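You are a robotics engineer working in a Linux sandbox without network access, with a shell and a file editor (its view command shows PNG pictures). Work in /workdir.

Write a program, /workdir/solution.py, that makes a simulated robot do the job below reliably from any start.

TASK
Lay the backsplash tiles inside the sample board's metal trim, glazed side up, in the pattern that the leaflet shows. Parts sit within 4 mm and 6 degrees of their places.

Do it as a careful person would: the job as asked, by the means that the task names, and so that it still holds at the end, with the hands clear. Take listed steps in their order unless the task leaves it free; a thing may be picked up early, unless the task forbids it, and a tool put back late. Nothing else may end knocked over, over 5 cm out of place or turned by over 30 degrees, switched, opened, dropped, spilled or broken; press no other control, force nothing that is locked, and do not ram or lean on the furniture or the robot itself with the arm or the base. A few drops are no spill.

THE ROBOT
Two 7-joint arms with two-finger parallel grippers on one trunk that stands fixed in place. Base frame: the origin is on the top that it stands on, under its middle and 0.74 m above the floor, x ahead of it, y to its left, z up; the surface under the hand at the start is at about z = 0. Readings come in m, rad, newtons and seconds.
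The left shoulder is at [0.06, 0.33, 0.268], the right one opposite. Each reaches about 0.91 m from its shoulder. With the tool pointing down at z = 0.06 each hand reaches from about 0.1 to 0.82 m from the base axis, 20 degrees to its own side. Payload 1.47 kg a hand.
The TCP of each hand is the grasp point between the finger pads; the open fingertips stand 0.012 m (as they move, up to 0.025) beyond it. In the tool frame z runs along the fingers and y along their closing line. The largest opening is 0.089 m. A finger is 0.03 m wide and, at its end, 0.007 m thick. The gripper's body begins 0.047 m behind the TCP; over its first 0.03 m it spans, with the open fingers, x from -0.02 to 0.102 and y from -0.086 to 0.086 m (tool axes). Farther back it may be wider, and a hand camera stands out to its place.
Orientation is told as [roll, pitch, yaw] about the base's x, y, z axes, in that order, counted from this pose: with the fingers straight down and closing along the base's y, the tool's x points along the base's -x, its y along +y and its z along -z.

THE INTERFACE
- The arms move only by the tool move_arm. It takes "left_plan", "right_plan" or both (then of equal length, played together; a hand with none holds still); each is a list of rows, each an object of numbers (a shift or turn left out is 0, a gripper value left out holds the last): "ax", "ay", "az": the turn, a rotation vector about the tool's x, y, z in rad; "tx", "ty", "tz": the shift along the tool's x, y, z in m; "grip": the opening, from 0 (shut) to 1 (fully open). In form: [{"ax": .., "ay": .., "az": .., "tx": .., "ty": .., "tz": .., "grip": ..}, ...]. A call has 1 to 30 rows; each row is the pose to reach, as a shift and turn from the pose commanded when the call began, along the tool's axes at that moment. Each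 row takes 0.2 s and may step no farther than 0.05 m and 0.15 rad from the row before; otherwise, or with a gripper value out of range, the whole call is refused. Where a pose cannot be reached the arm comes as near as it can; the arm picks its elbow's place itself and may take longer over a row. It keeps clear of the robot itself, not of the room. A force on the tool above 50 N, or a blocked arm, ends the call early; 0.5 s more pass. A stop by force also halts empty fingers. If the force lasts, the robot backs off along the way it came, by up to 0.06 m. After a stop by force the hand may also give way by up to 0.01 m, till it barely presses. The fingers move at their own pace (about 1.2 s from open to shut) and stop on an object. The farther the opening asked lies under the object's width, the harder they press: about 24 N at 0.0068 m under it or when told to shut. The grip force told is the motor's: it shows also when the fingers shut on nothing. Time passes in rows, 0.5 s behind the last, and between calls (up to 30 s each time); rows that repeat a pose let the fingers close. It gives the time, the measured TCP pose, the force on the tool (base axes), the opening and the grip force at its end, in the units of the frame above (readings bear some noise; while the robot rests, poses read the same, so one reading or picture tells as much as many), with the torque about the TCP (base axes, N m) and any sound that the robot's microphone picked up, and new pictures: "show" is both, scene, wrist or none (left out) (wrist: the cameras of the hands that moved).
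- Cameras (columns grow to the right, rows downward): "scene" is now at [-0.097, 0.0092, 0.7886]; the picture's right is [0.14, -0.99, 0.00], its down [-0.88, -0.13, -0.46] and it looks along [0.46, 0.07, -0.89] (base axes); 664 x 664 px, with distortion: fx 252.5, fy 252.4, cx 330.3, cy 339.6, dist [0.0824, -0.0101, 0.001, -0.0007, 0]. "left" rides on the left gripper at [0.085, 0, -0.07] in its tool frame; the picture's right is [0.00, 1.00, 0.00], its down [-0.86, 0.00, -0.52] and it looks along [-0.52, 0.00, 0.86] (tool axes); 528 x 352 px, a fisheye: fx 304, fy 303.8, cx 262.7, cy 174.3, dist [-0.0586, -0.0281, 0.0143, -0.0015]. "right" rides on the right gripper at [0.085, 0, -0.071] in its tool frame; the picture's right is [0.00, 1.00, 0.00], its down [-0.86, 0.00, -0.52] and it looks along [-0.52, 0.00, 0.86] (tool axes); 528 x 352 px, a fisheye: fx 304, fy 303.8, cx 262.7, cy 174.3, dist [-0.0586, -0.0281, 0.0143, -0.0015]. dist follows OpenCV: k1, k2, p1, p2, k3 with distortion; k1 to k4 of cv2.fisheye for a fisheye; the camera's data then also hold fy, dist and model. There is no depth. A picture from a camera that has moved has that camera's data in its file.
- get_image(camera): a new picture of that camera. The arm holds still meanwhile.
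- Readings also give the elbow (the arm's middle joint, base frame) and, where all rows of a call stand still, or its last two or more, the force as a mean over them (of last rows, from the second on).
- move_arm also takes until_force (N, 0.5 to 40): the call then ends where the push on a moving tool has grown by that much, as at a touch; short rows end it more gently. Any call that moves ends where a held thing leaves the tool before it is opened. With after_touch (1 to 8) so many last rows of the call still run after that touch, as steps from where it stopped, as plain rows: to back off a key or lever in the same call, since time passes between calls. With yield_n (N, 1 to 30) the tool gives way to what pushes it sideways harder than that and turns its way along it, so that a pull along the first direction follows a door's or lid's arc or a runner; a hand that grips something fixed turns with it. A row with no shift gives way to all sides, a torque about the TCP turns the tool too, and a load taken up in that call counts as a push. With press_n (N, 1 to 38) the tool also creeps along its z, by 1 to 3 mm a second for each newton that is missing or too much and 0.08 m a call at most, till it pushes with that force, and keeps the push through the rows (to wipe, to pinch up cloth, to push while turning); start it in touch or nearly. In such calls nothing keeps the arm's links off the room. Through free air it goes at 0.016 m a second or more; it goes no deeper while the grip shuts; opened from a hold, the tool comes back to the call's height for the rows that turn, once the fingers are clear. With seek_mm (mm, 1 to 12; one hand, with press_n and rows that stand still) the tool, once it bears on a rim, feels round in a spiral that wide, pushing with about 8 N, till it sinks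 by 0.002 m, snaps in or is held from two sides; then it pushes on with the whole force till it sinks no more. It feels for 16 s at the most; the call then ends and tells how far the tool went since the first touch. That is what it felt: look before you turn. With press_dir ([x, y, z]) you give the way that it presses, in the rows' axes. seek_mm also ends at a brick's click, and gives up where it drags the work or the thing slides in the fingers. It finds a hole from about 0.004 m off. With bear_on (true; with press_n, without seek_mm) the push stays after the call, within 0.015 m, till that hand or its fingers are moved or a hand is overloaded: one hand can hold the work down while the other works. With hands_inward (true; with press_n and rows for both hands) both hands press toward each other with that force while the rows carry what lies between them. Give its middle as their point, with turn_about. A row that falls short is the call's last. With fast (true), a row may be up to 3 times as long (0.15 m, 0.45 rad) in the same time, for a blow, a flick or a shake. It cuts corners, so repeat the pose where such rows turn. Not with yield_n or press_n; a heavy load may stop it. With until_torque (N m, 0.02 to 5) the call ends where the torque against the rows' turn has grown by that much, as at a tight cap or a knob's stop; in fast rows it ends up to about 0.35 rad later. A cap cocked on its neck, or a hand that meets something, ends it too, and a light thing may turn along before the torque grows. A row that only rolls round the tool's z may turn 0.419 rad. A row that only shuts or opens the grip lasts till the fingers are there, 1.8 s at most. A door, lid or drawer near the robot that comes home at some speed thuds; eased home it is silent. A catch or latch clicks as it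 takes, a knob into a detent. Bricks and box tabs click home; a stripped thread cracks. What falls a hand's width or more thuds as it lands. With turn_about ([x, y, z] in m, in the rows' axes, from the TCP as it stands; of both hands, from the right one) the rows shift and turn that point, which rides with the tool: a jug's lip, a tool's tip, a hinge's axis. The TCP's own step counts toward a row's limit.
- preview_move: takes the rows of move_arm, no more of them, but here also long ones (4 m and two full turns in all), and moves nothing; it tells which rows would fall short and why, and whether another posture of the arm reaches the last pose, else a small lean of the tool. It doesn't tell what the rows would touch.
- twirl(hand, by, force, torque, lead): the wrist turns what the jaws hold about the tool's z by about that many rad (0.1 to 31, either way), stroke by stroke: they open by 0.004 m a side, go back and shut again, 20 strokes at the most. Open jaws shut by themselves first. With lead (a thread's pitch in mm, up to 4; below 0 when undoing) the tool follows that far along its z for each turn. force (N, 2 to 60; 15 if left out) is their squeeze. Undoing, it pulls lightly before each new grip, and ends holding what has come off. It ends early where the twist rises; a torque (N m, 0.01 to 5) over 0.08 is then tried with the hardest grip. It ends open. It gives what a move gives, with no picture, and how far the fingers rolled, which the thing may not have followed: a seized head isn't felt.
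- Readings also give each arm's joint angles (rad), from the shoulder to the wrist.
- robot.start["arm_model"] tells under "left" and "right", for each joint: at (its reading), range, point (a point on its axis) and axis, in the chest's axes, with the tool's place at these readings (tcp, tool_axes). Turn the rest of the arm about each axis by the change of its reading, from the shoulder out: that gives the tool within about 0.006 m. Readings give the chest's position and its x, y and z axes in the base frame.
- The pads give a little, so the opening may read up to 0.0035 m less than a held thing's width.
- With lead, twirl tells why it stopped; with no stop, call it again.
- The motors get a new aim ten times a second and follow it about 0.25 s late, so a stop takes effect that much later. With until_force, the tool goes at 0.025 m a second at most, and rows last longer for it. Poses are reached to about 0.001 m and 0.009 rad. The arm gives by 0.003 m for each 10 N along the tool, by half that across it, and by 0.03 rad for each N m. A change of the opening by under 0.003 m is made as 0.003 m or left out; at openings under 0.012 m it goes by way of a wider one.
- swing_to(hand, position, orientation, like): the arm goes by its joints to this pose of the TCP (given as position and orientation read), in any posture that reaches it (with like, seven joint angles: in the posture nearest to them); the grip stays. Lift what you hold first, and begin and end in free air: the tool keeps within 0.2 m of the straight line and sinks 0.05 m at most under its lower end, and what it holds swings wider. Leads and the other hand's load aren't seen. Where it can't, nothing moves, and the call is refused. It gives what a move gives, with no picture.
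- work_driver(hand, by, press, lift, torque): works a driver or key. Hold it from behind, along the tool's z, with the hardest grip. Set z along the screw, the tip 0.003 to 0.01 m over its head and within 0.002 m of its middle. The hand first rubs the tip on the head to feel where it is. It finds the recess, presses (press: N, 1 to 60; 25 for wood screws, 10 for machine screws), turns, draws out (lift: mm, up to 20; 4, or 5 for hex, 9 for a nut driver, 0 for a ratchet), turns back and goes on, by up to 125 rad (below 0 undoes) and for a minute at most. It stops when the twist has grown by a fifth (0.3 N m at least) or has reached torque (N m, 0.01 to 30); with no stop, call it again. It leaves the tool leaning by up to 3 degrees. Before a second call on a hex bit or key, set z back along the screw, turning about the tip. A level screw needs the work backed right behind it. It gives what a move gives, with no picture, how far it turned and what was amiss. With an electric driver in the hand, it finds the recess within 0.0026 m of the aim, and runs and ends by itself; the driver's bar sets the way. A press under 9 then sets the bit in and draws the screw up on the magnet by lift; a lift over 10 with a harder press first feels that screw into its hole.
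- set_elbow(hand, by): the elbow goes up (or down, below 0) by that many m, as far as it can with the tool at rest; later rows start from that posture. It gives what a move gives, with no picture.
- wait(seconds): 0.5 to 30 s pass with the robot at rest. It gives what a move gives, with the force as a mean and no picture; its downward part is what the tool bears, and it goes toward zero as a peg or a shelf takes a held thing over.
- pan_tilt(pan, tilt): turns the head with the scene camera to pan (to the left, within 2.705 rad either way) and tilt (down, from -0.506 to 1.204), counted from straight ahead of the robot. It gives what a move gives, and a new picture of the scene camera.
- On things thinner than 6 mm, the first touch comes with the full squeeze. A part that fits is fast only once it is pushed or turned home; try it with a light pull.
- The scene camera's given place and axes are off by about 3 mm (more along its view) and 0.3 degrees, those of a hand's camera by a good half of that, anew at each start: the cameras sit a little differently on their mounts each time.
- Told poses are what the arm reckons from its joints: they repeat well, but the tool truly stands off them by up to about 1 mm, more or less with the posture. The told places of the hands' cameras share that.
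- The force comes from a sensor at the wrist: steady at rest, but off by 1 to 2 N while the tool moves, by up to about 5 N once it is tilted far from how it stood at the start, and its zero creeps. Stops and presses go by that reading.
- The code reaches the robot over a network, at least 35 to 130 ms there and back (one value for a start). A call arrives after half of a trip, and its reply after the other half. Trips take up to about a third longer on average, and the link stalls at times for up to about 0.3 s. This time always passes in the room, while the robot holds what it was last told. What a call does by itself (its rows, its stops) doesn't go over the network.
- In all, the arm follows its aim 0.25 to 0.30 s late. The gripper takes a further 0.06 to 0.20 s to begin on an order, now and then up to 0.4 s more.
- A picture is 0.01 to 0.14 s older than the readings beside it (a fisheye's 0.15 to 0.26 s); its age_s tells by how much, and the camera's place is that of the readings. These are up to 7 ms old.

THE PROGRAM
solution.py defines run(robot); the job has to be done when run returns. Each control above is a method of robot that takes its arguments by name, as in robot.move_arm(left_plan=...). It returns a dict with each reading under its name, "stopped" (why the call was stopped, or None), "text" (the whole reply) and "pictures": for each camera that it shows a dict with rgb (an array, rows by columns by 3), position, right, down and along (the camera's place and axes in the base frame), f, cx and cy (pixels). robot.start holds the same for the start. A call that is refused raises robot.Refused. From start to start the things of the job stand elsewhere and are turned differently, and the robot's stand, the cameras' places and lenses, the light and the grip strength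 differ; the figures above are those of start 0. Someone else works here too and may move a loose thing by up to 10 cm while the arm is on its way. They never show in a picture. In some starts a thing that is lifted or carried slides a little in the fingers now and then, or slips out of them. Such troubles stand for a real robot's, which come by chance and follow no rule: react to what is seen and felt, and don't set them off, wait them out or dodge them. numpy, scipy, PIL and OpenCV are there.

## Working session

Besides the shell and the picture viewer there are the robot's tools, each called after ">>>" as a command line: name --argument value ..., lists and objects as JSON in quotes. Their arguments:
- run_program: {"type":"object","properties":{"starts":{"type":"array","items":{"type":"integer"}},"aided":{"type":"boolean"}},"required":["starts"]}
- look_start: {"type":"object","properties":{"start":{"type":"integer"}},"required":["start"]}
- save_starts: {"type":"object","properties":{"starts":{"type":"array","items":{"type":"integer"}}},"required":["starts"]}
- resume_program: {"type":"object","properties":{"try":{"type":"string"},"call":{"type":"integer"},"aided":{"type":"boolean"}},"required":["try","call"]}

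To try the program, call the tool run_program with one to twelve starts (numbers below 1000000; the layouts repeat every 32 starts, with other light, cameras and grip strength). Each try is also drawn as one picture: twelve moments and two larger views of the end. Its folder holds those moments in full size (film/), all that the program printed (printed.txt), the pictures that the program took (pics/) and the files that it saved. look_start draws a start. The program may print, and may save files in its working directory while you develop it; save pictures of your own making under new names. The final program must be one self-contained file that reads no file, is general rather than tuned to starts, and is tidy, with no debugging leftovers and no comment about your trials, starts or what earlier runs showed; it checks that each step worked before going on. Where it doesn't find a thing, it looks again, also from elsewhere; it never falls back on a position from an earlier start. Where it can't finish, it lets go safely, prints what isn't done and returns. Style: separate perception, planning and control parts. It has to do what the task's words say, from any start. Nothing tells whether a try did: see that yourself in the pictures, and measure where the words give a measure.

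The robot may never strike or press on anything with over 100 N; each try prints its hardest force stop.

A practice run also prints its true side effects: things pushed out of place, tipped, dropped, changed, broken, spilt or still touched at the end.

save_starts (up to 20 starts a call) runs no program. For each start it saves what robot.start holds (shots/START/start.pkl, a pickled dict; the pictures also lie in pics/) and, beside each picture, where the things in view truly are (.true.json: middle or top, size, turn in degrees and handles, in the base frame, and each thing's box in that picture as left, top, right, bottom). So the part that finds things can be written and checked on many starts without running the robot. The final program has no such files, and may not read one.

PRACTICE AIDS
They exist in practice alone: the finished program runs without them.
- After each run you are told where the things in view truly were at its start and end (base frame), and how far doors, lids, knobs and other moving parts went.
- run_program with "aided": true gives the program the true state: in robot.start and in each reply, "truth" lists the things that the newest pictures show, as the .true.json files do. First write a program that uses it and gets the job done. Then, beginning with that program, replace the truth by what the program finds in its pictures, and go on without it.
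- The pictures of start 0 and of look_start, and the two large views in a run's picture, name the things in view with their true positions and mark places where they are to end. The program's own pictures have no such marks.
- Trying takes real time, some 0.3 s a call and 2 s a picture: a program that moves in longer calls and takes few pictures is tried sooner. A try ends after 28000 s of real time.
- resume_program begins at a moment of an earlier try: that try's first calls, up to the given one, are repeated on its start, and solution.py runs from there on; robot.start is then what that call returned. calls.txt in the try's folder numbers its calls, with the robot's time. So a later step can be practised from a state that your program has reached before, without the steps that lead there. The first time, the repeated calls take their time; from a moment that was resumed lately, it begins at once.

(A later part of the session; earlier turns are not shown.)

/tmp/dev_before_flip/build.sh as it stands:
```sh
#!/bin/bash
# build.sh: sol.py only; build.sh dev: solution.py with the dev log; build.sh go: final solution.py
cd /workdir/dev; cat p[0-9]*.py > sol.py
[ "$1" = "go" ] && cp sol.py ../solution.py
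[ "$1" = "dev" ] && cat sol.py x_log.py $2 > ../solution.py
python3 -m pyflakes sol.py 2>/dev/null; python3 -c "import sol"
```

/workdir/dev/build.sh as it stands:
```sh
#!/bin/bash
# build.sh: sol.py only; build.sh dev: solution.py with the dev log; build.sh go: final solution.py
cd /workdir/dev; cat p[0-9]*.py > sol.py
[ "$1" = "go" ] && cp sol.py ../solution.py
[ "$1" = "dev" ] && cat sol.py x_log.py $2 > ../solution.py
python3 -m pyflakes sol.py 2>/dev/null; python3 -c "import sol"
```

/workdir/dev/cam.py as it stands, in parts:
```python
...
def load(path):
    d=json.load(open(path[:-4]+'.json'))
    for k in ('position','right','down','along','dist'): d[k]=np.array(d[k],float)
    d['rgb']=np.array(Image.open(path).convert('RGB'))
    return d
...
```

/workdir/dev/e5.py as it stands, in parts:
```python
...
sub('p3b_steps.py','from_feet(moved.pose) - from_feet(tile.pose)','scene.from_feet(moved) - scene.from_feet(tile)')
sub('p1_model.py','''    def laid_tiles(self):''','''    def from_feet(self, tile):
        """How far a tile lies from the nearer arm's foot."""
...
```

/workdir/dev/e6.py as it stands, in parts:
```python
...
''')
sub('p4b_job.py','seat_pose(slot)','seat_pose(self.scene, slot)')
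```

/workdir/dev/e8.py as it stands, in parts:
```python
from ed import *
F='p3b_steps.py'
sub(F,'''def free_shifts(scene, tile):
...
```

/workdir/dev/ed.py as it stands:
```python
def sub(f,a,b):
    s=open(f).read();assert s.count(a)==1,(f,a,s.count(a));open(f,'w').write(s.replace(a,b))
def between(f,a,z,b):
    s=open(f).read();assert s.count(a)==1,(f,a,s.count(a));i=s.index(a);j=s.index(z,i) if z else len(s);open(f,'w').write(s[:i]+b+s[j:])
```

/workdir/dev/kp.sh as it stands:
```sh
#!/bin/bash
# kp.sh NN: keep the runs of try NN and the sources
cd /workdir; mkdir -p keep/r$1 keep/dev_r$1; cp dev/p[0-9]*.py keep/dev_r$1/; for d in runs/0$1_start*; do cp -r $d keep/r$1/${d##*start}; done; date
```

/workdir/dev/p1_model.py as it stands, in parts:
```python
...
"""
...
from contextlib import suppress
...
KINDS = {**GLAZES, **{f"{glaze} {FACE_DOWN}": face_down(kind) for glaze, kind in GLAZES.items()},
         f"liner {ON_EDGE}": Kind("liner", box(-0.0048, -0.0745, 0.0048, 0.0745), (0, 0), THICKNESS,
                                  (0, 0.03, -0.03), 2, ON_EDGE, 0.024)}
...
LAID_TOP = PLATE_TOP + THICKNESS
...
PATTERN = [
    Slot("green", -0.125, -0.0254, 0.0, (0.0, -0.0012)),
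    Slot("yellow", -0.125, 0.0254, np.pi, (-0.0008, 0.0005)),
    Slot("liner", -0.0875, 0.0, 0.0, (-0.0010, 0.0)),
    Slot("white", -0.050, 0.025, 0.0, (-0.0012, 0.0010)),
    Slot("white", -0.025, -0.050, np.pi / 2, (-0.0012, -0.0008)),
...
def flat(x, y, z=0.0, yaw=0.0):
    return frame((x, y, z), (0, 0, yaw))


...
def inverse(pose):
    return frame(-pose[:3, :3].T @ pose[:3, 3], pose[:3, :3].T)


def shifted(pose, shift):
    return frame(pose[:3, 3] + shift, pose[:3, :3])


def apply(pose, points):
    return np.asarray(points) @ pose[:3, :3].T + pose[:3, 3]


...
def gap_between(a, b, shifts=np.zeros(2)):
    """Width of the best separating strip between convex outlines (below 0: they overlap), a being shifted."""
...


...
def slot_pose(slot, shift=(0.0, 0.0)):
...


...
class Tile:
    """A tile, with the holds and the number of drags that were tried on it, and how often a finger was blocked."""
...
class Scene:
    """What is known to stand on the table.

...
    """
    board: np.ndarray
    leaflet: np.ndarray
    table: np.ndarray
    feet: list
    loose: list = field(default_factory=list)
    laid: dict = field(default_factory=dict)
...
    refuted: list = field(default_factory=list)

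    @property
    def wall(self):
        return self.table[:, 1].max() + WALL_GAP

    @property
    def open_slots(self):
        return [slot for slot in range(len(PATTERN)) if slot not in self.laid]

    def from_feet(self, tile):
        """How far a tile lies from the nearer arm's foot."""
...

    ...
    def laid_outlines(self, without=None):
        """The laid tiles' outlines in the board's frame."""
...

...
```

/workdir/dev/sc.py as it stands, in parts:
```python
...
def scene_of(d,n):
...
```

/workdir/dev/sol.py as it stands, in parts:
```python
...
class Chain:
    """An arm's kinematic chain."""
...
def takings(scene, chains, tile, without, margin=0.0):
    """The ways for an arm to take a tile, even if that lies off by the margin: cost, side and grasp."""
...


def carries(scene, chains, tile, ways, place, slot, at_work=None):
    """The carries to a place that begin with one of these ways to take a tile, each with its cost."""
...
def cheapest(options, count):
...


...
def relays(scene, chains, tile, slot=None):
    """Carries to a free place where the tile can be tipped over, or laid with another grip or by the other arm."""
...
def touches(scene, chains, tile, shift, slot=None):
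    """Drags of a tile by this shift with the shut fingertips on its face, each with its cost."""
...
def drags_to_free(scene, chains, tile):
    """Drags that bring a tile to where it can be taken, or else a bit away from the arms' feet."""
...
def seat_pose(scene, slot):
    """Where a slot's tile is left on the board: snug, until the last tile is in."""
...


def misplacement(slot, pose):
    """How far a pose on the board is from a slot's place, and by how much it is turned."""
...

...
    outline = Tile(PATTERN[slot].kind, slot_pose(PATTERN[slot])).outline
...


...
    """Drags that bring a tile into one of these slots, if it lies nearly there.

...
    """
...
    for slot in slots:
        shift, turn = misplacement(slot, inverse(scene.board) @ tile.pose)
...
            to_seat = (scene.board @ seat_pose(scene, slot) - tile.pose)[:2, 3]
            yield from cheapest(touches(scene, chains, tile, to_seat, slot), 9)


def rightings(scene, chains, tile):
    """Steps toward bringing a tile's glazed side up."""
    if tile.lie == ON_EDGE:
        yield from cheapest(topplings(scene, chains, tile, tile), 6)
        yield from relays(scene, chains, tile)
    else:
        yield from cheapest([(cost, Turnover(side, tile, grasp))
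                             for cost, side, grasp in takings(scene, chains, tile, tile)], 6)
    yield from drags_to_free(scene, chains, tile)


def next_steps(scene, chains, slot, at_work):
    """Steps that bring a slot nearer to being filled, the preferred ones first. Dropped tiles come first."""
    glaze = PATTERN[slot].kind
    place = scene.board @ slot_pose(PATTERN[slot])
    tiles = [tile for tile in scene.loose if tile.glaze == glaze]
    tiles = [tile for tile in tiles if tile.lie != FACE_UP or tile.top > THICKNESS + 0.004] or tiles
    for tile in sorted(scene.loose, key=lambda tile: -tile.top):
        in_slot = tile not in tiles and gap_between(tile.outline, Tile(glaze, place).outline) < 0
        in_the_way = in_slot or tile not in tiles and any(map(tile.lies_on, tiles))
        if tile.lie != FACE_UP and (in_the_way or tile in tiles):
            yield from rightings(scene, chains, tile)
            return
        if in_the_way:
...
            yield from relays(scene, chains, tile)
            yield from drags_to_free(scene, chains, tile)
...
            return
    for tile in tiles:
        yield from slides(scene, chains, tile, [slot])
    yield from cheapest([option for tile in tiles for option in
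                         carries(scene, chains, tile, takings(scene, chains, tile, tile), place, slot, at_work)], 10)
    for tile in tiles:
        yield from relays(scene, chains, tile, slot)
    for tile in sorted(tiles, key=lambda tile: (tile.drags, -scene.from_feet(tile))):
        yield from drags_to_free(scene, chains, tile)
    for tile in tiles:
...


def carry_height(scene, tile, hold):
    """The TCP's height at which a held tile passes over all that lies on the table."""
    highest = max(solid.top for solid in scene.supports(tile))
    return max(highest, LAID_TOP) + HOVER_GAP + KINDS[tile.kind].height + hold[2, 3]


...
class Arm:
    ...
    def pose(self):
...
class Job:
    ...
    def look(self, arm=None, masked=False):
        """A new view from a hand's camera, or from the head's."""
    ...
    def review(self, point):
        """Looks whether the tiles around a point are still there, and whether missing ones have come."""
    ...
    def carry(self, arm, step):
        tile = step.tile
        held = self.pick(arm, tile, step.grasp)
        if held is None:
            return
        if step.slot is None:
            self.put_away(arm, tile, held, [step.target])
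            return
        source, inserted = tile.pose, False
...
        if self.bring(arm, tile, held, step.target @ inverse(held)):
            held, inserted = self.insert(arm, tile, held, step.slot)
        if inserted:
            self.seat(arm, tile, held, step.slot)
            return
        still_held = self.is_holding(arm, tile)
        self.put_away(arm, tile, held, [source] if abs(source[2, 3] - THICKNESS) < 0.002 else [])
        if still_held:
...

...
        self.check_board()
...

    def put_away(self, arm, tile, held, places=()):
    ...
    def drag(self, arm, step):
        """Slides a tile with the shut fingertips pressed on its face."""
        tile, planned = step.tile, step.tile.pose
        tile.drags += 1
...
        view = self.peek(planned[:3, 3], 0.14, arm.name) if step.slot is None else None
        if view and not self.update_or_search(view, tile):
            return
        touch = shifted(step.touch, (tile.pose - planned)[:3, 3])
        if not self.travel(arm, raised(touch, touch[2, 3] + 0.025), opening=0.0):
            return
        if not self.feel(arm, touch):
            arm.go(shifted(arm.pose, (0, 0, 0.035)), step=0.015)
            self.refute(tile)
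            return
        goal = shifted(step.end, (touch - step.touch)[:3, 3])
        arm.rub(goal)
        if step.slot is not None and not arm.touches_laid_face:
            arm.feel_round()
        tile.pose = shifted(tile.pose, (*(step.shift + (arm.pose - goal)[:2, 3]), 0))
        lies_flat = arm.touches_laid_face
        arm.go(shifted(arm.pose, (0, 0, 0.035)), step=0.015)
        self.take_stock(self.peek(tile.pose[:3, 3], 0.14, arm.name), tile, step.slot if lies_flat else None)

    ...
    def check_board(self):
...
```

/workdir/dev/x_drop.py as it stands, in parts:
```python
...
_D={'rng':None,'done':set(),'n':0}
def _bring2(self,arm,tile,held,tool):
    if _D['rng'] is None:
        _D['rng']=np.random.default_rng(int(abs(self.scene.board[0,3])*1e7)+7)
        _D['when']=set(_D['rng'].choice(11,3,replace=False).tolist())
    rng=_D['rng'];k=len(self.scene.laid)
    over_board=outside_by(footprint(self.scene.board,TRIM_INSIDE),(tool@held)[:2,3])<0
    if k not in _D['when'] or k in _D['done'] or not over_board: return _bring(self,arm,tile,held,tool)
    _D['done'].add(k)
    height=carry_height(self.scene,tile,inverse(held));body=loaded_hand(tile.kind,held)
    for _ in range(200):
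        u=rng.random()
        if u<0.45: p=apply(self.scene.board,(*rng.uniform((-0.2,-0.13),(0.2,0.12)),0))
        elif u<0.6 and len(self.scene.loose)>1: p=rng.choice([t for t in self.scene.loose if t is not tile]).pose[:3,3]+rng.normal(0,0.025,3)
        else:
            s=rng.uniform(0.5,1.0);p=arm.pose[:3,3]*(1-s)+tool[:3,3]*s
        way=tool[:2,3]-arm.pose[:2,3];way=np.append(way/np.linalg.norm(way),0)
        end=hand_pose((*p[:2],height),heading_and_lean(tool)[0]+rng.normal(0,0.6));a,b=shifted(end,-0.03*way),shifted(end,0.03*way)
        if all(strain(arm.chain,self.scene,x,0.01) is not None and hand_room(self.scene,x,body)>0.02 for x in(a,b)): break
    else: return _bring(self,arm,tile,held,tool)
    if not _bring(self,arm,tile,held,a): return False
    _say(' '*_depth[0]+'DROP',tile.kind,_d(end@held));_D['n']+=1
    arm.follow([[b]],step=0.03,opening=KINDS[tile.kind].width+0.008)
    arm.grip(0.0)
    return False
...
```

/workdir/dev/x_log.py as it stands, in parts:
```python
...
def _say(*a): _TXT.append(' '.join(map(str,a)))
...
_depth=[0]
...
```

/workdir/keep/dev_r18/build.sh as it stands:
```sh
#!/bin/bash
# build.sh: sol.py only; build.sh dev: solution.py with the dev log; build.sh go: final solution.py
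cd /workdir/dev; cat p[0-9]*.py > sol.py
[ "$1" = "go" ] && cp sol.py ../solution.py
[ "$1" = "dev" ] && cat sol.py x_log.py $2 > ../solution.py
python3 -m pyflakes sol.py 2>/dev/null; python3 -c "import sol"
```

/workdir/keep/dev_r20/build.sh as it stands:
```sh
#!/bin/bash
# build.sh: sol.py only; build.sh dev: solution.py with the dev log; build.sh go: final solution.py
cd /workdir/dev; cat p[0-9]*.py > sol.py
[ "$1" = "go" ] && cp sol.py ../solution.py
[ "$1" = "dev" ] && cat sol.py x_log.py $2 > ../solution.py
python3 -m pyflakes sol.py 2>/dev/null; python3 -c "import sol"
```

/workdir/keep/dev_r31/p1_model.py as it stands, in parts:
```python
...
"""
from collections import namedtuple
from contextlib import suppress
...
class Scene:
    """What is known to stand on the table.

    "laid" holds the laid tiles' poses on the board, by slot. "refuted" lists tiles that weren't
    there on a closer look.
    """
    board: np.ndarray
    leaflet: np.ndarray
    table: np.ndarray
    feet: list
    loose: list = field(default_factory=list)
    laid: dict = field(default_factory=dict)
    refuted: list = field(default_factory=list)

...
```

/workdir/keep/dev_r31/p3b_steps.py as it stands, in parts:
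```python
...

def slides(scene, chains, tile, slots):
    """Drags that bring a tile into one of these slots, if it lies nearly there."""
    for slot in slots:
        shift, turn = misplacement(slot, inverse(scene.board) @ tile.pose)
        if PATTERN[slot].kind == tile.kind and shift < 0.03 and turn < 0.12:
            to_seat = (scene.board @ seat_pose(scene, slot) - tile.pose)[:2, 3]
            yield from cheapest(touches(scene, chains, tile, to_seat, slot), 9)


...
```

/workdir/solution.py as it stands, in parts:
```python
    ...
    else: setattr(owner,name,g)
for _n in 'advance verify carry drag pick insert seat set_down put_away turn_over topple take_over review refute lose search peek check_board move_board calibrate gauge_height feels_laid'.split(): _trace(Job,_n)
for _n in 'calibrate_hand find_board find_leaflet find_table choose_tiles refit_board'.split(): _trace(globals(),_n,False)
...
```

```bash
cd /workdir/dev; cat > e9.py <<'EOF'
from ed import *
F='p3b_steps.py'
between(F,'def slides(scene, chains, tile, slots):','def rightings(','''def intruder(scene, slot):
    """The slot of the laid tile that reaches farthest into this one, or None if none does."""
    outline = Tile(PATTERN[slot].kind, slot_pose(PATTERN[slot])).outline
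    gap, other = min(zip((gap_between(outline, laid) for laid in scene.laid_outlines()), scene.laid), default=(0, None))
    return other if gap < -0.001 else None


def slides(scene, chains, tile, slots, promising=True):
    """Drags that bring a tile into one of these slots, if it lies nearly there.

    A drag doesn't turn a tile. It is promising for one that lies square, and not on top of others.
    """
    radius = np.linalg.norm(KINDS[tile.kind].outline, axis=1).max()
    for slot in slots:
        shift, turn = misplacement(slot, inverse(scene.board) @ tile.pose)
        easy = turn * radius < 0.002 and tile.pose[2, 3] < LAID_TOP + 0.007 and scene.slid[slot] < 3
        if PATTERN[slot].kind == tile.kind and shift < 0.03 and turn < 0.12 and easy == promising:
            to_seat = (scene.board @ seat_pose(scene, slot) - tile.pose)[:2, 3]
            yield from cheapest(touches(scene, chains, tile, to_seat, slot), 9)


''')
between(F,'        if in_the_way:\n            yield from slides','def carry_height','''        if in_the_way:
            yield from slides(scene, chains, tile, scene.open_slots)
            yield from relays(scene, chains, tile)
            yield from drags_to_free(scene, chains, tile)
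            yield from slides(scene, chains, tile, scene.open_slots, promising=False)
            return
    for tile in tiles:
        yield from slides(scene, chains, tile, [slot])
    yield from cheapest([option for tile in tiles for option in
                         carries(scene, chains, tile, takings(scene, chains, tile, tile), place, slot, at_work)], 10)
    for tile in tiles:
        yield from relays(scene, chains, tile, slot)
    for tile in sorted(tiles, key=lambda tile: (tile.drags, -scene.from_feet(tile))):
        yield from drags_to_free(scene, chains, tile)
    for tile in tiles:
        yield from slides(scene, chains, tile, [slot], promising=False)


''')
M='p1_model.py'
sub(M,'from collections import namedtuple','from collections import Counter, namedtuple')
sub(M,'''    "laid" holds the laid tiles' poses on the board, by slot. "refuted" lists tiles that weren't
    there on a closer look.
''','''    "laid" holds the laid tiles' poses on the board, and "slid" how often each was slid since it was
    let go, both by slot. "refuted" lists tiles that weren't there on a closer look.
''')
sub(M,'''    refuted: list = field(default_factory=list)
''','''    slid: Counter = field(default_factory=Counter)
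    refuted: list = field(default_factory=list)
''')
J='p4b_job.py'
sub(J,'''        tile.drags += 1
''','''        tile.drags += 1
        self.scene.slid[step.slot] += 1
''')
sub(J,'''        source, inserted = tile.pose, False
''','''        source, inserted = tile.pose, False
        self.scene.slid[step.slot] = 0
''')
sub(J,'''            self.check_board()
            self.review(step.target[:3, 3])
''','''            self.make_room(step.slot)

    def make_room(self, slot):
        """Looks for what kept a tile out of its slot. A laid tile that reaches into it counts as loose again."""
        self.check_board()
        self.review(apply(self.scene.board, (*PATTERN[slot][1:3], 0)))
        other = intruder(self.scene, slot)
        if other is not None:
            self.scene.loose.append(Tile(PATTERN[other].kind, self.scene.board @ self.scene.laid.pop(other)))
''')
EOF
python3 e9.py; sed -i 's/advance verify carry/advance verify make_room carry/' x_log.py; ./build.sh; awk 'length>120' sol.py; cat > t45.py <<'EOF'
from sc import *
import time
for d,slot,off in (('../keep/r31/64',0,(0,0,4.8)),('../keep/r31/70',8,(1,-1,4)),('../keep/r31/70',8,(1,0,-3)),('../keep/r31/70',5,(1,1,4)),('../keep/r31/70',3,(2,-2,3)),('../keep/r31/70',7,(2,0,2.5)),('../keep/r31/70',6,(2,0,2.5)),('../keep/r31/70',4,(2,0,2.5)),('../keep/r31/70',1,(1,0,2.5)),('../keep/r31/70',2,(3,0,2.5)),('../keep/r31/70',9,(0,0,2.5))):
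    sc=scene_of(d,60);st=pickle.load(open(d+'/start.pkl','rb'));ch={s:Chain(st['arm_model'][s],st['chest position']) for s in('left','right')}
    sc.feet=[c.base for c in ch.values()];sc.laid={};sc.laid={k:seat_pose(sc,k) for k in range(slot)}
    t=Tile(PATTERN[slot].kind,sc.board@slot_pose(PATTERN[slot],np.array(off[:2])/1000)@flat(0,0,0,np.radians(off[2])));sc.loose=[t]
    t0=time.time();s=next(next_steps(sc,ch,slot,None),None)
    print(slot,off,type(s).__name__,getattr(s,'slot',0),(sc.board[:2,:2].T@s.shift*1000).round() if isinstance(s,Drag) else '',round(time.time()-t0,1),end=' ')
    sc.laid[slot]=inverse(sc.board)@t.pose;print('intruder',intruder(sc,slot+1))
EOF
python3 t45.py
```

```text
0 (0, 0, 4.8) Drag None [28. 20.] 0.3 intruder 0
8 (1, -1, 4) Drag None [20.  0.] 0.2 intruder 8
8 (1, 0, -3) Drag None [20.  0.] 0.2 intruder None
5 (1, 1, 4) Drag None [20.  0.] 0.2 intruder 5
3 (2, -2, 3) Drag None [20. -1.] 0.4 intruder 3
7 (2, 0, 2.5) Drag None [20.  0.] 0.3 intruder 7
6 (2, 0, 2.5) Drag None [20.  4.] 0.2 intruder None
4 (2, 0, 2.5) Drag None [35. -0.] 0.3 intruder 4
1 (1, 0, 2.5) Drag 1 [-2.  0.] 0.0 intruder None
2 (3, 0, 2.5) Drag None [20.  0.] 0.2 intruder 2
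9 (0, 0, 2.5) Drag 9 [ 1. -1.] 0.2 intruder 9
```

```bash
cd /workdir/dev; cat > x_skew.py <<'EOF'


# ---- development only: seats some tiles askew on purpose, to exercise the recovery
_D['skew']=None
_sp=seat_pose
def seat_pose(scene,slot):
    import inspect
    p=_sp(scene,slot)
    if _D['skew'] is None:
        _D['rng3']=np.random.default_rng(int(abs(scene.board[1,3])*1e7)+13)
        _D['skew']=set(_D['rng3'].choice([0,2,3,4,5,6,7,8],2,replace=False).tolist())
    if slot in _D['skew'] and inspect.stack()[1].function=='seat':
        _D['skew'].discard(slot);rng=_D['rng3'];a=np.radians(rng.uniform(2.5,5))*rng.choice([-1,1])
        o=Tile(PATTERN[slot].kind,p).outline;q=p@flat(0,0,0,a);n=Tile(PATTERN[slot].kind,q).outline
        dy=max(0,-0.0758-n[:,1].min())-max(0,n[:,1].max()-0.0758)
        _say(' '*_depth[0]+'SKEW',slot,round(np.degrees(a),1))
        return shifted(q,(o[:,0].min()-n[:,0].min(),dy,0))
    return p
EOF
sed -i "s/choice(11,3,/choice(11,2,/" x_drop.py x_drop2.py; ./build.sh dev "x_drop.py x_drop2.py x_skew.py"
```

```text
(no output)
```

>>> run_program --starts '[64,70,81,83,86,88,89,92,93,95,128,129]'

```text
start 64: the program ran to its end; ended at 696 s after 482 calls; force stops 0; side effects: none; picture: runs/034_start64/film.png
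truly, at the start (base frame, m): tile sample board middle [0.276, 0.047, 0.015], turned 178.0 degrees; angled tile middle [0.375, -0.184, 0.006], turned -20.0 degrees; angled tile middle [0.535, 0.438, 0.006], turned -91.0 degrees; liner tile middle [0.264, -0.367, 0.006], turned -92.0 degrees; mini subway tile middle [0.232, 0.308, 0.006], turned -126.0 degrees; mini subway tile middle [0.243, -0.222, 0.006], turned -87.0 degrees; flower tile middle [0.516, 0.342, 0.006], turned -92.0 degrees; mini subway tile middle [0.408, 0.296, 0.006], turned 129.0 degrees; mini subway tile middle [0.481, -0.161, 0.006], turned 26.0 degrees; liner tile middle [0.439, 0.557, 0.006], turned -136.0 degrees; angled tile middle [0.444, -0.333, 0.006], turned -36.0 degrees; angled tile middle [0.17, 0.431, 0.006], turned -72.0 degrees; leaflet middle [0.667, 0.072, 0.133], turned -90.0 degrees
truly, at the end (base frame, m): tile sample board middle [0.276, 0.047, 0.015], turned 178.0 degrees; angled tile middle [0.402, 0.064, 0.026], turned 178.0 degrees; angled tile middle [0.401, 0.012, 0.026], turned -2.0 degrees; liner tile middle [0.191, 0.045, 0.026], turned -2.0 degrees; mini subway tile middle [0.228, 0.068, 0.026], turned 178.0 degrees; mini subway tile middle [0.252, -0.009, 0.026], turned -92.0 degrees; flower tile middle [0.277, 0.042, 0.026], turned 178.0 degrees; mini subway tile middle [0.327, 0.015, 0.026], turned 0.0 degrees; mini subway tile middle [0.304, 0.091, 0.026], turned 88.0 degrees; liner tile middle [0.365, 0.038, 0.026], turned 178.0 degrees; angled tile middle [0.151, 0.071, 0.026], turned 178.0 degrees; angled tile middle [0.149, 0.019, 0.026], turned -2.0 degrees
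All tiles are laid.
{'carry': 19, 'drag': 3, 'turn_over': 0, 'topple': 0, 'set_down': 1, 'lose': 7, 'review': 1, 'check_board': 2, 'feels_laid': 0} blocked 4 stops 34

start 70: the program ran to its end; ended at 786 s after 513 calls; force stops 0; side effects: none; picture: runs/034_start70/film.png
truly, at the start (base frame, m): tile sample board middle [0.279, 0.124, 0.015], turned 91.0 degrees; angled tile middle [0.275, -0.155, 0.006], turned 154.0 degrees; angled tile middle [0.601, 0.38, 0.006], turned -67.0 degrees; liner tile middle [0.419, -0.385, 0.006], turned 114.0 degrees; mini subway tile middle [0.22, 0.345, 0.006], turned -91.0 degrees; mini subway tile middle [0.326, -0.27, 0.006], turned 73.0 degrees; flower tile middle [0.494, 0.136, 0.006], turned -100.0 degrees; mini subway tile middle [0.477, 0.245, 0.006], turned -81.0 degrees; mini subway tile middle [0.492, -0.112, 0.006], turned -86.0 degrees; liner tile middle [0.408, 0.569, 0.006], turned 149.0 degrees; angled tile middle [0.627, -0.241, 0.006], turned -76.0 degrees; angled tile middle [0.146, 0.48, 0.006], turned -130.0 degrees; leaflet middle [0.675, 0.031, 0.133], turned -91.0 degrees
truly, at the end (base frame, m): tile sample board middle [0.279, 0.124, 0.015], turned 91.0 degrees; angled tile middle [0.301, -0.002, 0.026], turned 90.0 degrees; angled tile middle [0.248, -0.003, 0.026], turned -89.0 degrees; liner tile middle [0.273, 0.211, 0.026], turned -90.0 degrees; mini subway tile middle [0.298, 0.173, 0.026], turned -89.0 degrees; mini subway tile middle [0.222, 0.145, 0.026], turned -179.0 degrees; flower tile middle [0.274, 0.123, 0.026], turned -90.0 degrees; mini subway tile middle [0.324, 0.098, 0.026], turned -179.0 degrees; mini subway tile middle [0.249, 0.071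, 0.026], turned -89.0 degrees; liner tile middle [0.273, 0.035, 0.026], turned 91.0 degrees; angled tile middle [0.298, 0.249, 0.026], turned 91.0 degrees; angled tile middle [0.247, 0.249, 0.026], turned -89.0 degrees
All tiles are laid.
{'carry': 19, 'drag': 7, 'turn_over': 0, 'topple': 0, 'set_down': 1, 'lose': 9, 'review': 0, 'check_board': 1, 'feels_laid': 0} blocked 1 stops 42

start 81: the program ran to its end; ended at 574 s after 395 calls; force stops 0; side effects: none; picture: runs/034_start81/film.png
truly, at the start (base frame, m): tile sample board middle [0.254, 0.049, 0.015], turned 0.0 degrees; angled tile middle [0.239, -0.181, 0.006], turned -44.0 degrees; angled tile middle [0.541, 0.303, 0.006], turned 61.0 degrees; liner tile middle [0.482, -0.374, 0.006], turned 124.0 degrees; mini subway tile middle [0.307, 0.205, 0.006], turned -88.0 degrees; mini subway tile middle [0.364, -0.179, 0.006], turned -15.0 degrees; flower tile middle [0.491, 0.119, 0.006], turned 19.0 degrees; mini subway tile middle [0.257, 0.467, 0.006], turned -4.0 degrees; mini subway tile middle [0.505, -0.067, 0.006], turned -171.0 degrees; liner tile middle [0.51, 0.497, 0.006], turned 171.0 degrees; angled tile middle [0.513, -0.244, 0.006], turned 18.0 degrees; angled tile middle [0.389, 0.351, 0.006], turned 74.0 degrees; leaflet middle [0.675, -0.012, 0.133], turned -88.0 degrees
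truly, at the end (base frame, m): tile sample board middle [0.254, 0.049, 0.015], turned 0.0 degrees; angled tile middle [0.129, 0.029, 0.026], turned 0.0 degrees; angled tile middle [0.38, 0.028, 0.026], turned 0.0 degrees; liner tile middle [0.166, 0.056, 0.026], turned 180.0 degrees; mini subway tile middle [0.204, 0.08, 0.026], turned -1.0 degrees; mini subway tile middle [0.228, 0.004, 0.026], turned -90.0 degrees; flower tile middle [0.253, 0.053, 0.026], turned 0.0 degrees; mini subway tile middle [0.278, 0.104, 0.026], turned -90.0 degrees; mini subway tile middle [0.303, 0.029, 0.026], turned 180.0 degrees; liner tile middle [0.341, 0.053, 0.026], turned 180.0 degrees; angled tile middle [0.129, 0.082, 0.026], turned -180.0 degrees; angled tile middle [0.38, 0.079, 0.026], turned -180.0 degrees
All tiles are laid.
{'carry': 15, 'drag': 3, 'turn_over': 0, 'topple': 0, 'set_down': 0, 'lose': 5, 'review': 0, 'check_board': 1, 'feels_laid': 0} blocked 1 stops 23

start 83: the program ran to its end; ended at 739 s after 498 calls; force stops 0; side effects: none; picture: runs/034_start83/film.png
truly, at the start (base frame, m): tile sample board middle [0.346, -0.019, 0.015], turned -90.0 degrees; angled tile middle [0.309, -0.248, 0.006], turned -83.0 degrees; angled tile middle [0.559, 0.335, 0.006], turned -71.0 degrees; liner tile middle [0.556, -0.368, 0.006], turned -91.0 degrees; mini subway tile middle [0.218, 0.243, 0.006], turned -114.0 degrees; mini subway tile middle [0.298, -0.328, 0.006], turned -94.0 degrees; flower tile middle [0.513, 0.069, 0.006], turned 36.0 degrees; mini subway tile middle [0.391, 0.253, 0.006], turned -107.0 degrees; mini subway tile middle [0.184, -0.399, 0.006], turned 166.0 degrees; liner tile middle [0.365, 0.527,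 0.006], turned 139.0 degrees; angled tile middle [0.511, -0.131, 0.006], turned -10.0 degrees; angled tile middle [0.351, 0.355, 0.006], turned -60.0 degrees; leaflet middle [0.671, 0.041, 0.133], turned -90.0 degrees
truly, at the end (base frame, m): tile sample board middle [0.346, -0.019, 0.015], turned -90.0 degrees; angled tile middle [0.379, -0.144, 0.026], turned 91.0 degrees; angled tile middle [0.327, -0.145, 0.026], turned -90.0 degrees; liner tile middle [0.351, 0.07, 0.026], turned -90.0 degrees; mini subway tile middle [0.403, -0.043, 0.026], turned -180.0 degrees; mini subway tile middle [0.301, 0.006, 0.026], turned 0.0 degrees; flower tile middle [0.351, -0.017, 0.026], turned 0.0 degrees; mini subway tile middle [0.377, 0.032, 0.026], turned -91.0 degrees; mini subway tile middle [0.328, -0.068, 0.026], turned -89.0 degrees; liner tile middle [0.354, -0.105, 0.026], turned 90.0 degrees; angled tile middle [0.377, 0.107, 0.026], turned 91.0 degrees; angled tile middle [0.325, 0.107, 0.026], turned -89.0 degrees
All tiles are laid.
{'carry': 16, 'drag': 6, 'turn_over': 1, 'topple': 1, 'set_down': 2, 'lose': 6, 'review': 1, 'check_board': 2, 'feels_laid': 0} blocked 5 stops 37

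start 86: the program ran to its end; ended at 698 s after 497 calls; force stops 0; side effects: none; picture: runs/034_start86/film.png
truly, at the start (base frame, m): tile sample board middle [0.27, 0.013, 0.015], turned 178.0 degrees; angled tile middle [0.257, -0.154, 0.006], turned -87.0 degrees; angled tile middle [0.565, 0.469, 0.006], turned -2.0 degrees; liner tile middle [0.598, -0.337, 0.006], turned -127.0 degrees; mini subway tile middle [0.292, 0.354, 0.006], turned 110.0 degrees; mini subway tile middle [0.36, -0.351, 0.006], turned -106.0 degrees; flower tile middle [0.463, 0.203, 0.006], turned -85.0 degrees; mini subway tile middle [0.543, 0.363, 0.006], turned -94.0 degrees; mini subway tile middle [0.44, -0.19, 0.006], turned 16.0 degrees; liner tile middle [0.299, 0.212, 0.006], turned -144.0 degrees; angled tile middle [0.252, -0.251, 0.006], turned 101.0 degrees; angled tile middle [0.335, 0.632, 0.006], turned -114.0 degrees; leaflet middle [0.643, 0.012, 0.133], turned -84.0 degrees
truly, at the end (base frame, m): tile sample board middle [0.27, 0.013, 0.015], turned 178.0 degrees; angled tile middle [0.397, 0.03, 0.026], turned 178.0 degrees; angled tile middle [0.146, 0.037, 0.026], turned 178.0 degrees; liner tile middle [0.184, 0.009, 0.026], turned -3.0 degrees; mini subway tile middle [0.246, -0.043, 0.026], turned 88.0 degrees; mini subway tile middle [0.298, 0.057, 0.026], turned -92.0 degrees; flower tile middle [0.272, 0.008, 0.026], turned -92.0 degrees; mini subway tile middle [0.223, 0.032, 0.026], turned 178.0 degrees; mini subway tile middle [0.321, -0.02, 0.026], turned -2.0 degrees; liner tile middle [0.36, 0.004, 0.026], turned 178.0 degrees; angled tile middle [0.395, -0.022, 0.026], turned -2.0 degrees; angled tile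 middle [0.144, -0.015, 0.026], turned -1.0 degrees
All tiles are laid.
{'carry': 16, 'drag': 5, 'turn_over': 0, 'topple': 0, 'set_down': 1, 'lose': 4, 'review': 1, 'check_board': 2, 'feels_laid': 0} blocked 7 stops 34

start 88: the program ran to its end; ended at 524 s after 364 calls; force stops 0; side effects: none; picture: runs/034_start88/film.png
truly, at the start (base frame, m): tile sample board middle [0.382, -0.007, 0.015], turned -87.0 degrees; angled tile middle [0.161, -0.182, 0.006], turned 129.0 degrees; angled tile middle [0.596, 0.262, 0.006], turned -98.0 degrees; liner tile middle [0.447, -0.466, 0.006], turned 124.0 degrees; mini subway tile middle [0.306, 0.241, 0.006], turned 76.0 degrees; mini subway tile middle [0.262, -0.367, 0.006], turned 102.0 degrees; flower tile middle [0.54, -0.132, 0.006], turned 88.0 degrees; mini subway tile middle [0.43, 0.25, 0.006], turned -29.0 degrees; mini subway tile middle [0.448, -0.25, 0.006], turned -113.0 degrees; liner tile middle [0.441, 0.455, 0.006], turned -57.0 degrees; angled tile middle [0.415, -0.35, 0.006], turned -102.0 degrees; angled tile middle [0.213, 0.364, 0.006], turned 58.0 degrees; leaflet middle [0.679, -0.026, 0.133], turned -90.0 degrees
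truly, at the end (base frame, m): tile sample board middle [0.382, -0.007, 0.015], turned -87.0 degrees; angled tile middle [0.355, 0.117, 0.026], turned -87.0 degrees; angled tile middle [0.369, -0.133, 0.026], turned -87.0 degrees; liner tile middle [0.394, -0.092, 0.026], turned 94.0 degrees; mini subway tile middle [0.336, 0.017, 0.026], turned 3.0 degrees; mini subway tile middle [0.366, -0.057, 0.026], turned 93.0 degrees; flower tile middle [0.388, -0.006, 0.026], turned 91.0 degrees; mini subway tile middle [0.41, 0.045, 0.026], turned -87.0 degrees; mini subway tile middle [0.44, -0.028, 0.026], turned 4.0 degrees; liner tile middle [0.383, 0.082, 0.026], turned -87.0 degrees; angled tile middle [0.407, 0.12, 0.026], turned 93.0 degrees; angled tile middle [0.421, -0.131, 0.026], turned 93.0 degrees
All tiles are laid.
{'carry': 15, 'drag': 3, 'turn_over': 0, 'topple': 0, 'set_down': 0, 'lose': 5, 'review': 0, 'check_board': 1, 'feels_laid': 0} blocked 0 stops 24

start 89: the program ran to its end; ended at 698 s after 489 calls; force stops 0; side effects: none; picture: runs/034_start89/film.png
truly, at the start (base frame, m): tile sample board middle [0.352, 0.057, 0.015], turned -89.0 degrees; angled tile middle [0.161, -0.081, 0.006], turned 99.0 degrees; angled tile middle [0.565, 0.383, 0.006], turned 170.0 degrees; liner tile middle [0.267, -0.438, 0.006], turned -57.0 degrees; mini subway tile middle [0.296, 0.295, 0.006], turned -99.0 degrees; mini subway tile middle [0.273, -0.299, 0.006], turned 4.0 degrees; flower tile middle [0.517, 0.194, 0.006], turned -49.0 degrees; mini subway tile middle [0.568, 0.29, 0.006], turned 91.0 degrees; mini subway tile middle [0.471, -0.182, 0.006], turned 109.0 degrees; liner tile middle [0.438, 0.563, 0.006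], turned -99.0 degrees; angled tile middle [0.513, -0.288, 0.006], turned -80.0 degrees; angled tile middle [0.203, 0.4, 0.006], turned -34.0 degrees; leaflet middle [0.672, 0.008, 0.133], turned -90.0 degrees
truly, at the end (base frame, m): tile sample board middle [0.352, 0.057, 0.015], turned -89.0 degrees; angled tile middle [0.329, 0.182, 0.026], turned -89.0 degrees; angled tile middle [0.381, 0.184, 0.026], turned 91.0 degrees; liner tile middle [0.359, -0.029, 0.026], turned 91.0 degrees; mini subway tile middle [0.383, 0.109, 0.026], turned -89.0 degrees; mini subway tile middle [0.334, 0.008, 0.026], turned -89.0 degrees; flower tile middle [0.357, 0.059, 0.026], turned 0.0 degrees; mini subway tile middle [0.409, 0.035, 0.026], turned 2.0 degrees; mini subway tile middle [0.307, 0.082, 0.026], turned -179.0 degrees; liner tile middle [0.357, 0.146, 0.026], turned -88.0 degrees; angled tile middle [0.335, -0.068, 0.026], turned -88.0 degrees; angled tile middle [0.387, -0.068, 0.026], turned 91.0 degrees
All tiles are laid.
{'carry': 15, 'drag': 5, 'turn_over': 0, 'topple': 0, 'set_down': 1, 'lose': 4, 'review': 1, 'check_board': 2, 'feels_laid': 0} blocked 8 stops 36

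start 92: the program ran to its end; ended at 821 s after 569 calls; force stops 0; side effects: none; picture: runs/034_start92/film.png
truly, at the start (base frame, m): tile sample board middle [0.256, -0.006, 0.015], turned -8.0 degrees; angled tile middle [0.186, -0.212, 0.006], turned -80.0 degrees; angled tile middle [0.276, 0.37, 0.006], turned -80.0 degrees; liner tile middle [0.403, -0.25, 0.006], turned -171.0 degrees; mini subway tile middle [0.212, 0.54, 0.006], turned 177.0 degrees; mini subway tile middle [0.268, -0.337, 0.006], turned 167.0 degrees; flower tile middle [0.378, 0.171, 0.006], turned -165.0 degrees; mini subway tile middle [0.494, 0.298, 0.006], turned 96.0 degrees; mini subway tile middle [0.38, -0.47, 0.006], turned 96.0 degrees; liner tile middle [0.442, 0.447, 0.006], turned 151.0 degrees; angled tile middle [0.485, -0.29, 0.006], turned -169.0 degrees; angled tile middle [0.264, 0.271, 0.006], turned 82.0 degrees; leaflet middle [0.575, 0.038, 0.133], turned -92.0 degrees
truly, at the end (base frame, m): tile sample board middle [0.256, -0.006, 0.015], turned -8.0 degrees; angled tile middle [0.129, -0.007, 0.026], turned -8.0 degrees; angled tile middle [0.378, -0.044, 0.026], turned -8.0 degrees; liner tile middle [0.169, 0.013, 0.026], turned 172.0 degrees; mini subway tile middle [0.288, 0.046, 0.026], turned 82.0 degrees; mini subway tile middle [0.224, -0.047, 0.026], turned -98.0 degrees; flower tile middle [0.256, -0.002, 0.026], turned 173.0 degrees; mini subway tile middle [0.302, -0.032, 0.026], turned -8.0 degrees; mini subway tile middle [0.21, 0.031, 0.026], turned 171.0 degrees; liner tile middle [0.342, -0.012, 0.026], turned -8.0 degrees; angled tile middle [0.136, 0.043, 0.026], turned 172.0 degrees; angled tile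 middle [0.386, 0.008, 0.026], turned 172.0 degrees
All tiles are laid.
{'carry': 19, 'drag': 7, 'turn_over': 0, 'topple': 0, 'set_down': 2, 'lose': 5, 'review': 2, 'check_board': 3, 'feels_laid': 0} blocked 9 stops 45

start 93: the program ran to its end; ended at 799 s after 520 calls; force stops 0; side effects: none; picture: runs/034_start93/film.png
truly, at the start (base frame, m): tile sample board middle [0.255, 0.026, 0.015], turned -178.0 degrees; angled tile middle [0.219, -0.217, 0.006], turned -92.0 degrees; angled tile middle [0.471, 0.345, 0.006], turned -152.0 degrees; liner tile middle [0.398, -0.512, 0.006], turned 141.0 degrees; mini subway tile middle [0.292, 0.229, 0.006], turned 3.0 degrees; mini subway tile middle [0.262, -0.346, 0.006], turned -97.0 degrees; flower tile middle [0.506, 0.135, 0.006], turned -124.0 degrees; mini subway tile middle [0.48, 0.239, 0.006], turned 97.0 degrees; mini subway tile middle [0.406, -0.153, 0.006], turned -104.0 degrees; liner tile middle [0.392, 0.513, 0.006], turned 78.0 degrees; angled tile middle [0.508, -0.304, 0.006], turned -103.0 degrees; angled tile middle [0.216, 0.41, 0.006], turned -83.0 degrees; leaflet middle [0.667, -0.023, 0.133], turned -87.0 degrees
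truly, at the end (base frame, m): tile sample board middle [0.255, 0.026, 0.015], turned -178.0 degrees; angled tile middle [0.38, 0.05, 0.026], turned -178.0 degrees; angled tile middle [0.129, 0.04, 0.026], turned -178.0 degrees; liner tile middle [0.345, 0.023, 0.026], turned -178.0 degrees; mini subway tile middle [0.282, 0.072, 0.026], turned -88.0 degrees; mini subway tile middle [0.207, 0.044, 0.026], turned 1.0 degrees; flower tile middle [0.257, 0.02, 0.026], turned -179.0 degrees; mini subway tile middle [0.233, -0.031, 0.026], turned 92.0 degrees; mini subway tile middle [0.307, -0.003, 0.026], turned 2.0 degrees; liner tile middle [0.171, 0.017, 0.026], turned 1.0 degrees; angled tile middle [0.382, -0.003, 0.026], turned 2.0 degrees; angled tile middle [0.131, -0.009, 0.026], turned 2.0 degrees
All tiles are laid.
{'carry': 19, 'drag': 4, 'turn_over': 0, 'topple': 1, 'set_down': 0, 'lose': 11, 'review': 0, 'check_board': 1, 'feels_laid': 0} blocked 0 stops 27

start 95: the program ran to its end; ended at 652 s after 442 calls; force stops 0; side effects: none; picture: runs/034_start95/film.png
truly, at the start (base frame, m): tile sample board middle [0.227, -0.008, 0.015], turned 99.0 degrees; angled tile middle [0.294, -0.25, 0.006], turned -89.0 degrees; angled tile middle [0.514, 0.332, 0.006], turned 30.0 degrees; liner tile middle [0.293, -0.374, 0.006], turned -138.0 degrees; mini subway tile middle [0.289, 0.296, 0.006], turned -33.0 degrees; mini subway tile middle [0.335, -0.539, 0.006], turned -178.0 degrees; flower tile middle [0.411, 0.14, 0.006], turned -6.0 degrees; mini subway tile middle [0.468, -0.113, 0.006], turned 146.0 degrees; mini subway tile middle [0.433, -0.244, 0.006], turned -78.0 degrees; liner tile middle [0.327, 0.504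, 0.006], turned 126.0 degrees; angled tile middle [0.528, -0.399, 0.006], turned 39.0 degrees; angled tile middle [0.415, 0.267, 0.006], turned 167.0 degrees; leaflet middle [0.679, -0.02, 0.133], turned -90.0 degrees
truly, at the end (base frame, m): tile sample board middle [0.227, -0.008, 0.015], turned 99.0 degrees; angled tile middle [0.267, -0.13, 0.026], turned 99.0 degrees; angled tile middle [0.215, -0.138, 0.026], turned -81.0 degrees; liner tile middle [0.235, -0.097, 0.026], turned -81.0 degrees; mini subway tile middle [0.168, 0.004, 0.026], turned -171.0 degrees; mini subway tile middle [0.239, 0.043, 0.026], turned -81.0 degrees; flower tile middle [0.222, -0.01, 0.026], turned 8.0 degrees; mini subway tile middle [0.276, -0.027, 0.026], turned -171.0 degrees; mini subway tile middle [0.205, -0.065, 0.026], turned -81.0 degrees; liner tile middle [0.207, 0.075, 0.026], turned 99.0 degrees; angled tile middle [0.227, 0.118, 0.026], turned 99.0 degrees; angled tile middle [0.176, 0.111, 0.026], turned -81.0 degrees
All tiles are laid.
{'carry': 15, 'drag': 3, 'turn_over': 0, 'topple': 0, 'set_down': 0, 'lose': 4, 'review': 0, 'check_board': 1, 'feels_laid': 0} blocked 8 stops 29

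start 128: the program ran to its end; ended at 583 s after 405 calls; force stops 0; side effects: none; picture: runs/034_start128/film.png
truly, at the start (base frame, m): tile sample board middle [0.276, 0.047, 0.015], turned 178.0 degrees; angled tile middle [0.375, -0.184, 0.006], turned -20.0 degrees; angled tile middle [0.535, 0.438, 0.006], turned -91.0 degrees; liner tile middle [0.264, -0.367, 0.006], turned -92.0 degrees; mini subway tile middle [0.232, 0.308, 0.006], turned -126.0 degrees; mini subway tile middle [0.243, -0.222, 0.006], turned -87.0 degrees; flower tile middle [0.516, 0.342, 0.006], turned -92.0 degrees; mini subway tile middle [0.408, 0.296, 0.006], turned 129.0 degrees; mini subway tile middle [0.481, -0.161, 0.006], turned 26.0 degrees; liner tile middle [0.439, 0.557, 0.006], turned -136.0 degrees; angled tile middle [0.444, -0.333, 0.006], turned -36.0 degrees; angled tile middle [0.17, 0.431, 0.006], turned -72.0 degrees; leaflet middle [0.667, 0.072, 0.133], turned -90.0 degrees
truly, at the end (base frame, m): tile sample board middle [0.276, 0.047, 0.015], turned 178.0 degrees; angled tile middle [0.402, 0.064, 0.026], turned 178.0 degrees; angled tile middle [0.151, 0.071, 0.026], turned 178.0 degrees; liner tile middle [0.19, 0.045, 0.026], turned -2.0 degrees; mini subway tile middle [0.228, 0.067, 0.026], turned 179.0 degrees; mini subway tile middle [0.25, -0.008, 0.026], turned -92.0 degrees; flower tile middle [0.277, 0.043, 0.026], turned 179.0 degrees; mini subway tile middle [0.303, 0.091, 0.026], turned 89.0 degrees; mini subway tile middle [0.326, 0.014, 0.026], turned -2.0 degrees; liner tile middle [0.364, 0.04, 0.026], turned 178.0 degrees; angled tile middle [0.401, 0.014, 0.026], turned -2.0 degrees; angled tile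 middle [0.15, 0.019, 0.026], turned -2.0 degrees
All tiles are laid.
{'carry': 15, 'drag': 1, 'turn_over': 0, 'topple': 0, 'set_down': 0, 'lose': 4, 'review': 0, 'check_board': 1, 'feels_laid': 0} blocked 2 stops 23

start 129: the program ran to its end; ended at 603 s after 437 calls; force stops 1, the hardest at 50 N; side effects: none; picture: runs/034_start129/film.png
truly, at the start (base frame, m): tile sample board middle [0.311, -0.072, 0.015], turned -88.0 degrees; angled tile middle [0.304, -0.368, 0.006], turned 89.0 degrees; angled tile middle [0.448, 0.241, 0.006], turned 170.0 degrees; liner tile middle [0.416, -0.476, 0.006], turned 95.0 degrees; mini subway tile middle [0.262, 0.205, 0.006], turned -14.0 degrees; mini subway tile middle [0.168, -0.323, 0.006], turned 176.0 degrees; flower tile middle [0.609, 0.251, 0.006], turned 173.0 degrees; mini subway tile middle [0.585, 0.168, 0.006], turned 77.0 degrees; mini subway tile middle [0.435, -0.293, 0.006], turned -89.0 degrees; liner tile middle [0.424, 0.392, 0.006], turned -109.0 degrees; angled tile middle [0.457, -0.404, 0.006], turned -81.0 degrees; angled tile middle [0.581, 0.388, 0.006], turned -3.0 degrees; leaflet middle [0.669, -0.146, 0.133], turned -89.0 degrees
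truly, at the end (base frame, m): tile sample board middle [0.311, -0.072, 0.015], turned -88.0 degrees; angled tile middle [0.287, 0.053, 0.026], turned -88.0 degrees; angled tile middle [0.296, -0.198, 0.026], turned -88.0 degrees; liner tile middle [0.321, -0.157, 0.026], turned 92.0 degrees; mini subway tile middle [0.341, -0.019, 0.026], turned -87.0 degrees; mini subway tile middle [0.293, -0.121, 0.026], turned -88.0 degrees; flower tile middle [0.317, -0.07, 0.026], turned 92.0 degrees; mini subway tile middle [0.266, -0.047, 0.026], turned 2.0 degrees; mini subway tile middle [0.369, -0.093, 0.026], turned 2.0 degrees; liner tile middle [0.314, 0.017, 0.026], turned -88.0 degrees; angled tile middle [0.338, 0.055, 0.026], turned 92.0 degrees; angled tile middle [0.348, -0.196, 0.026], turned 92.0 degrees
All tiles are laid.
{'carry': 16, 'drag': 3, 'turn_over': 0, 'topple': 0, 'set_down': 0, 'lose': 6, 'review': 0, 'check_board': 1, 'feels_laid': 0} blocked 1 stops 31
```

```bash
cd /workdir; dev/kp.sh 34; ls runs/034_start129 | head -20; grep -n -B6 -A4 'passed its limit' keep/r34/129/trace.txt | cut -c1-260; for s in $(ls keep/r34); do echo $s $(grep -c make_room keep/r34/$s/trace.txt) $(grep SKEW keep/r34/$s/trace.txt | tr -s ' \n' ' '); done
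```

```text
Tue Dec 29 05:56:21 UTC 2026
calls.txt
film
film.png
log.json
pics
printed.txt
solution.py
start.pkl
trace.txt
287-  #254 stop: stopped in row 11 (right hand): the force on the tool changed by as much as was asked; the commanded pose now lies on the row's line, as far along as the tool got [0.1807, -0.321, 0.0408] F [0.1, 0.4, -0.2] T [-0.05, 0.0, 0.02] w 0.0 []
288-  #255 stop: None [0.1957, -0.3205, 0.0405] F [-3.1, 0.7, 8.6] T [-0.08, 0.07, 0.06] w 0.0 []
289-  #256 stop: None [0.2132, -0.3208, 0.0401] F [-4.1, 0.0, 8.9] T [-0.05, 0.04, -0.02] w 0.0 []
290-  #257 stop: None [0.2309, -0.3195, 0.0383] F [0.2, 0.6, -0.3] T [-0.08, 0.01, 0.01] w 0.0 []
291-  #258 stop: None [0.2463, -0.3192, 0.0354] F [0.1, 0.5, -0.3] T [-0.07, 0.01, 0.01] w 0.0 []
292-  #259 stop: None [0.262, -0.3189, 0.0328] F [0.7, 0.7, 0.2] T [-0.09, 0.04, 0.0] w 0.0 []
293:  #260 stop: stopped in row 5 (right hand): the force on the tool passed its limit at 50 N (the readings are from after the stop); the commanded pose is now the measured one [0.2782, -0.3188, 0.026] F [-0.3, 0.5, 0.1] T [-0.07, -0.06, 0.0] w 0.0 []
294-  peek [ 0.2786 -0.3186  0.012 ] 0.14 right
295-   #264 picture right t 365.4
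296-  -> .
297-  update white (278.6 -318.6 12.0 | 176.06 t0.0) -> white(268.6 -309.6 12.0 | 178.31 t0.0)q0.00 on board 
128 0 SKEW 4 3.4 SKEW 7 3.2
129 0 SKEW 2 3.3 SKEW 5 -4.9
64 1 SKEW 2 -4.3 SKEW 3 3.0
70 0 SKEW 3 2.6 SKEW 4 2.9
81 0 SKEW 0 -3.8 SKEW 5 -4.8
83 1 SKEW 2 3.6 SKEW 6 -4.8
86 1 SKEW 6 -4.0
88 0 SKEW 5 -3.3 SKEW 7 -3.4
89 1 SKEW 6 -4.4
92 2 SKEW 3 -2.6 SKEW 7 4.7
93 0 SKEW 2 3.1
95 0 SKEW 2 -2.8 SKEW 3 -4.0
```

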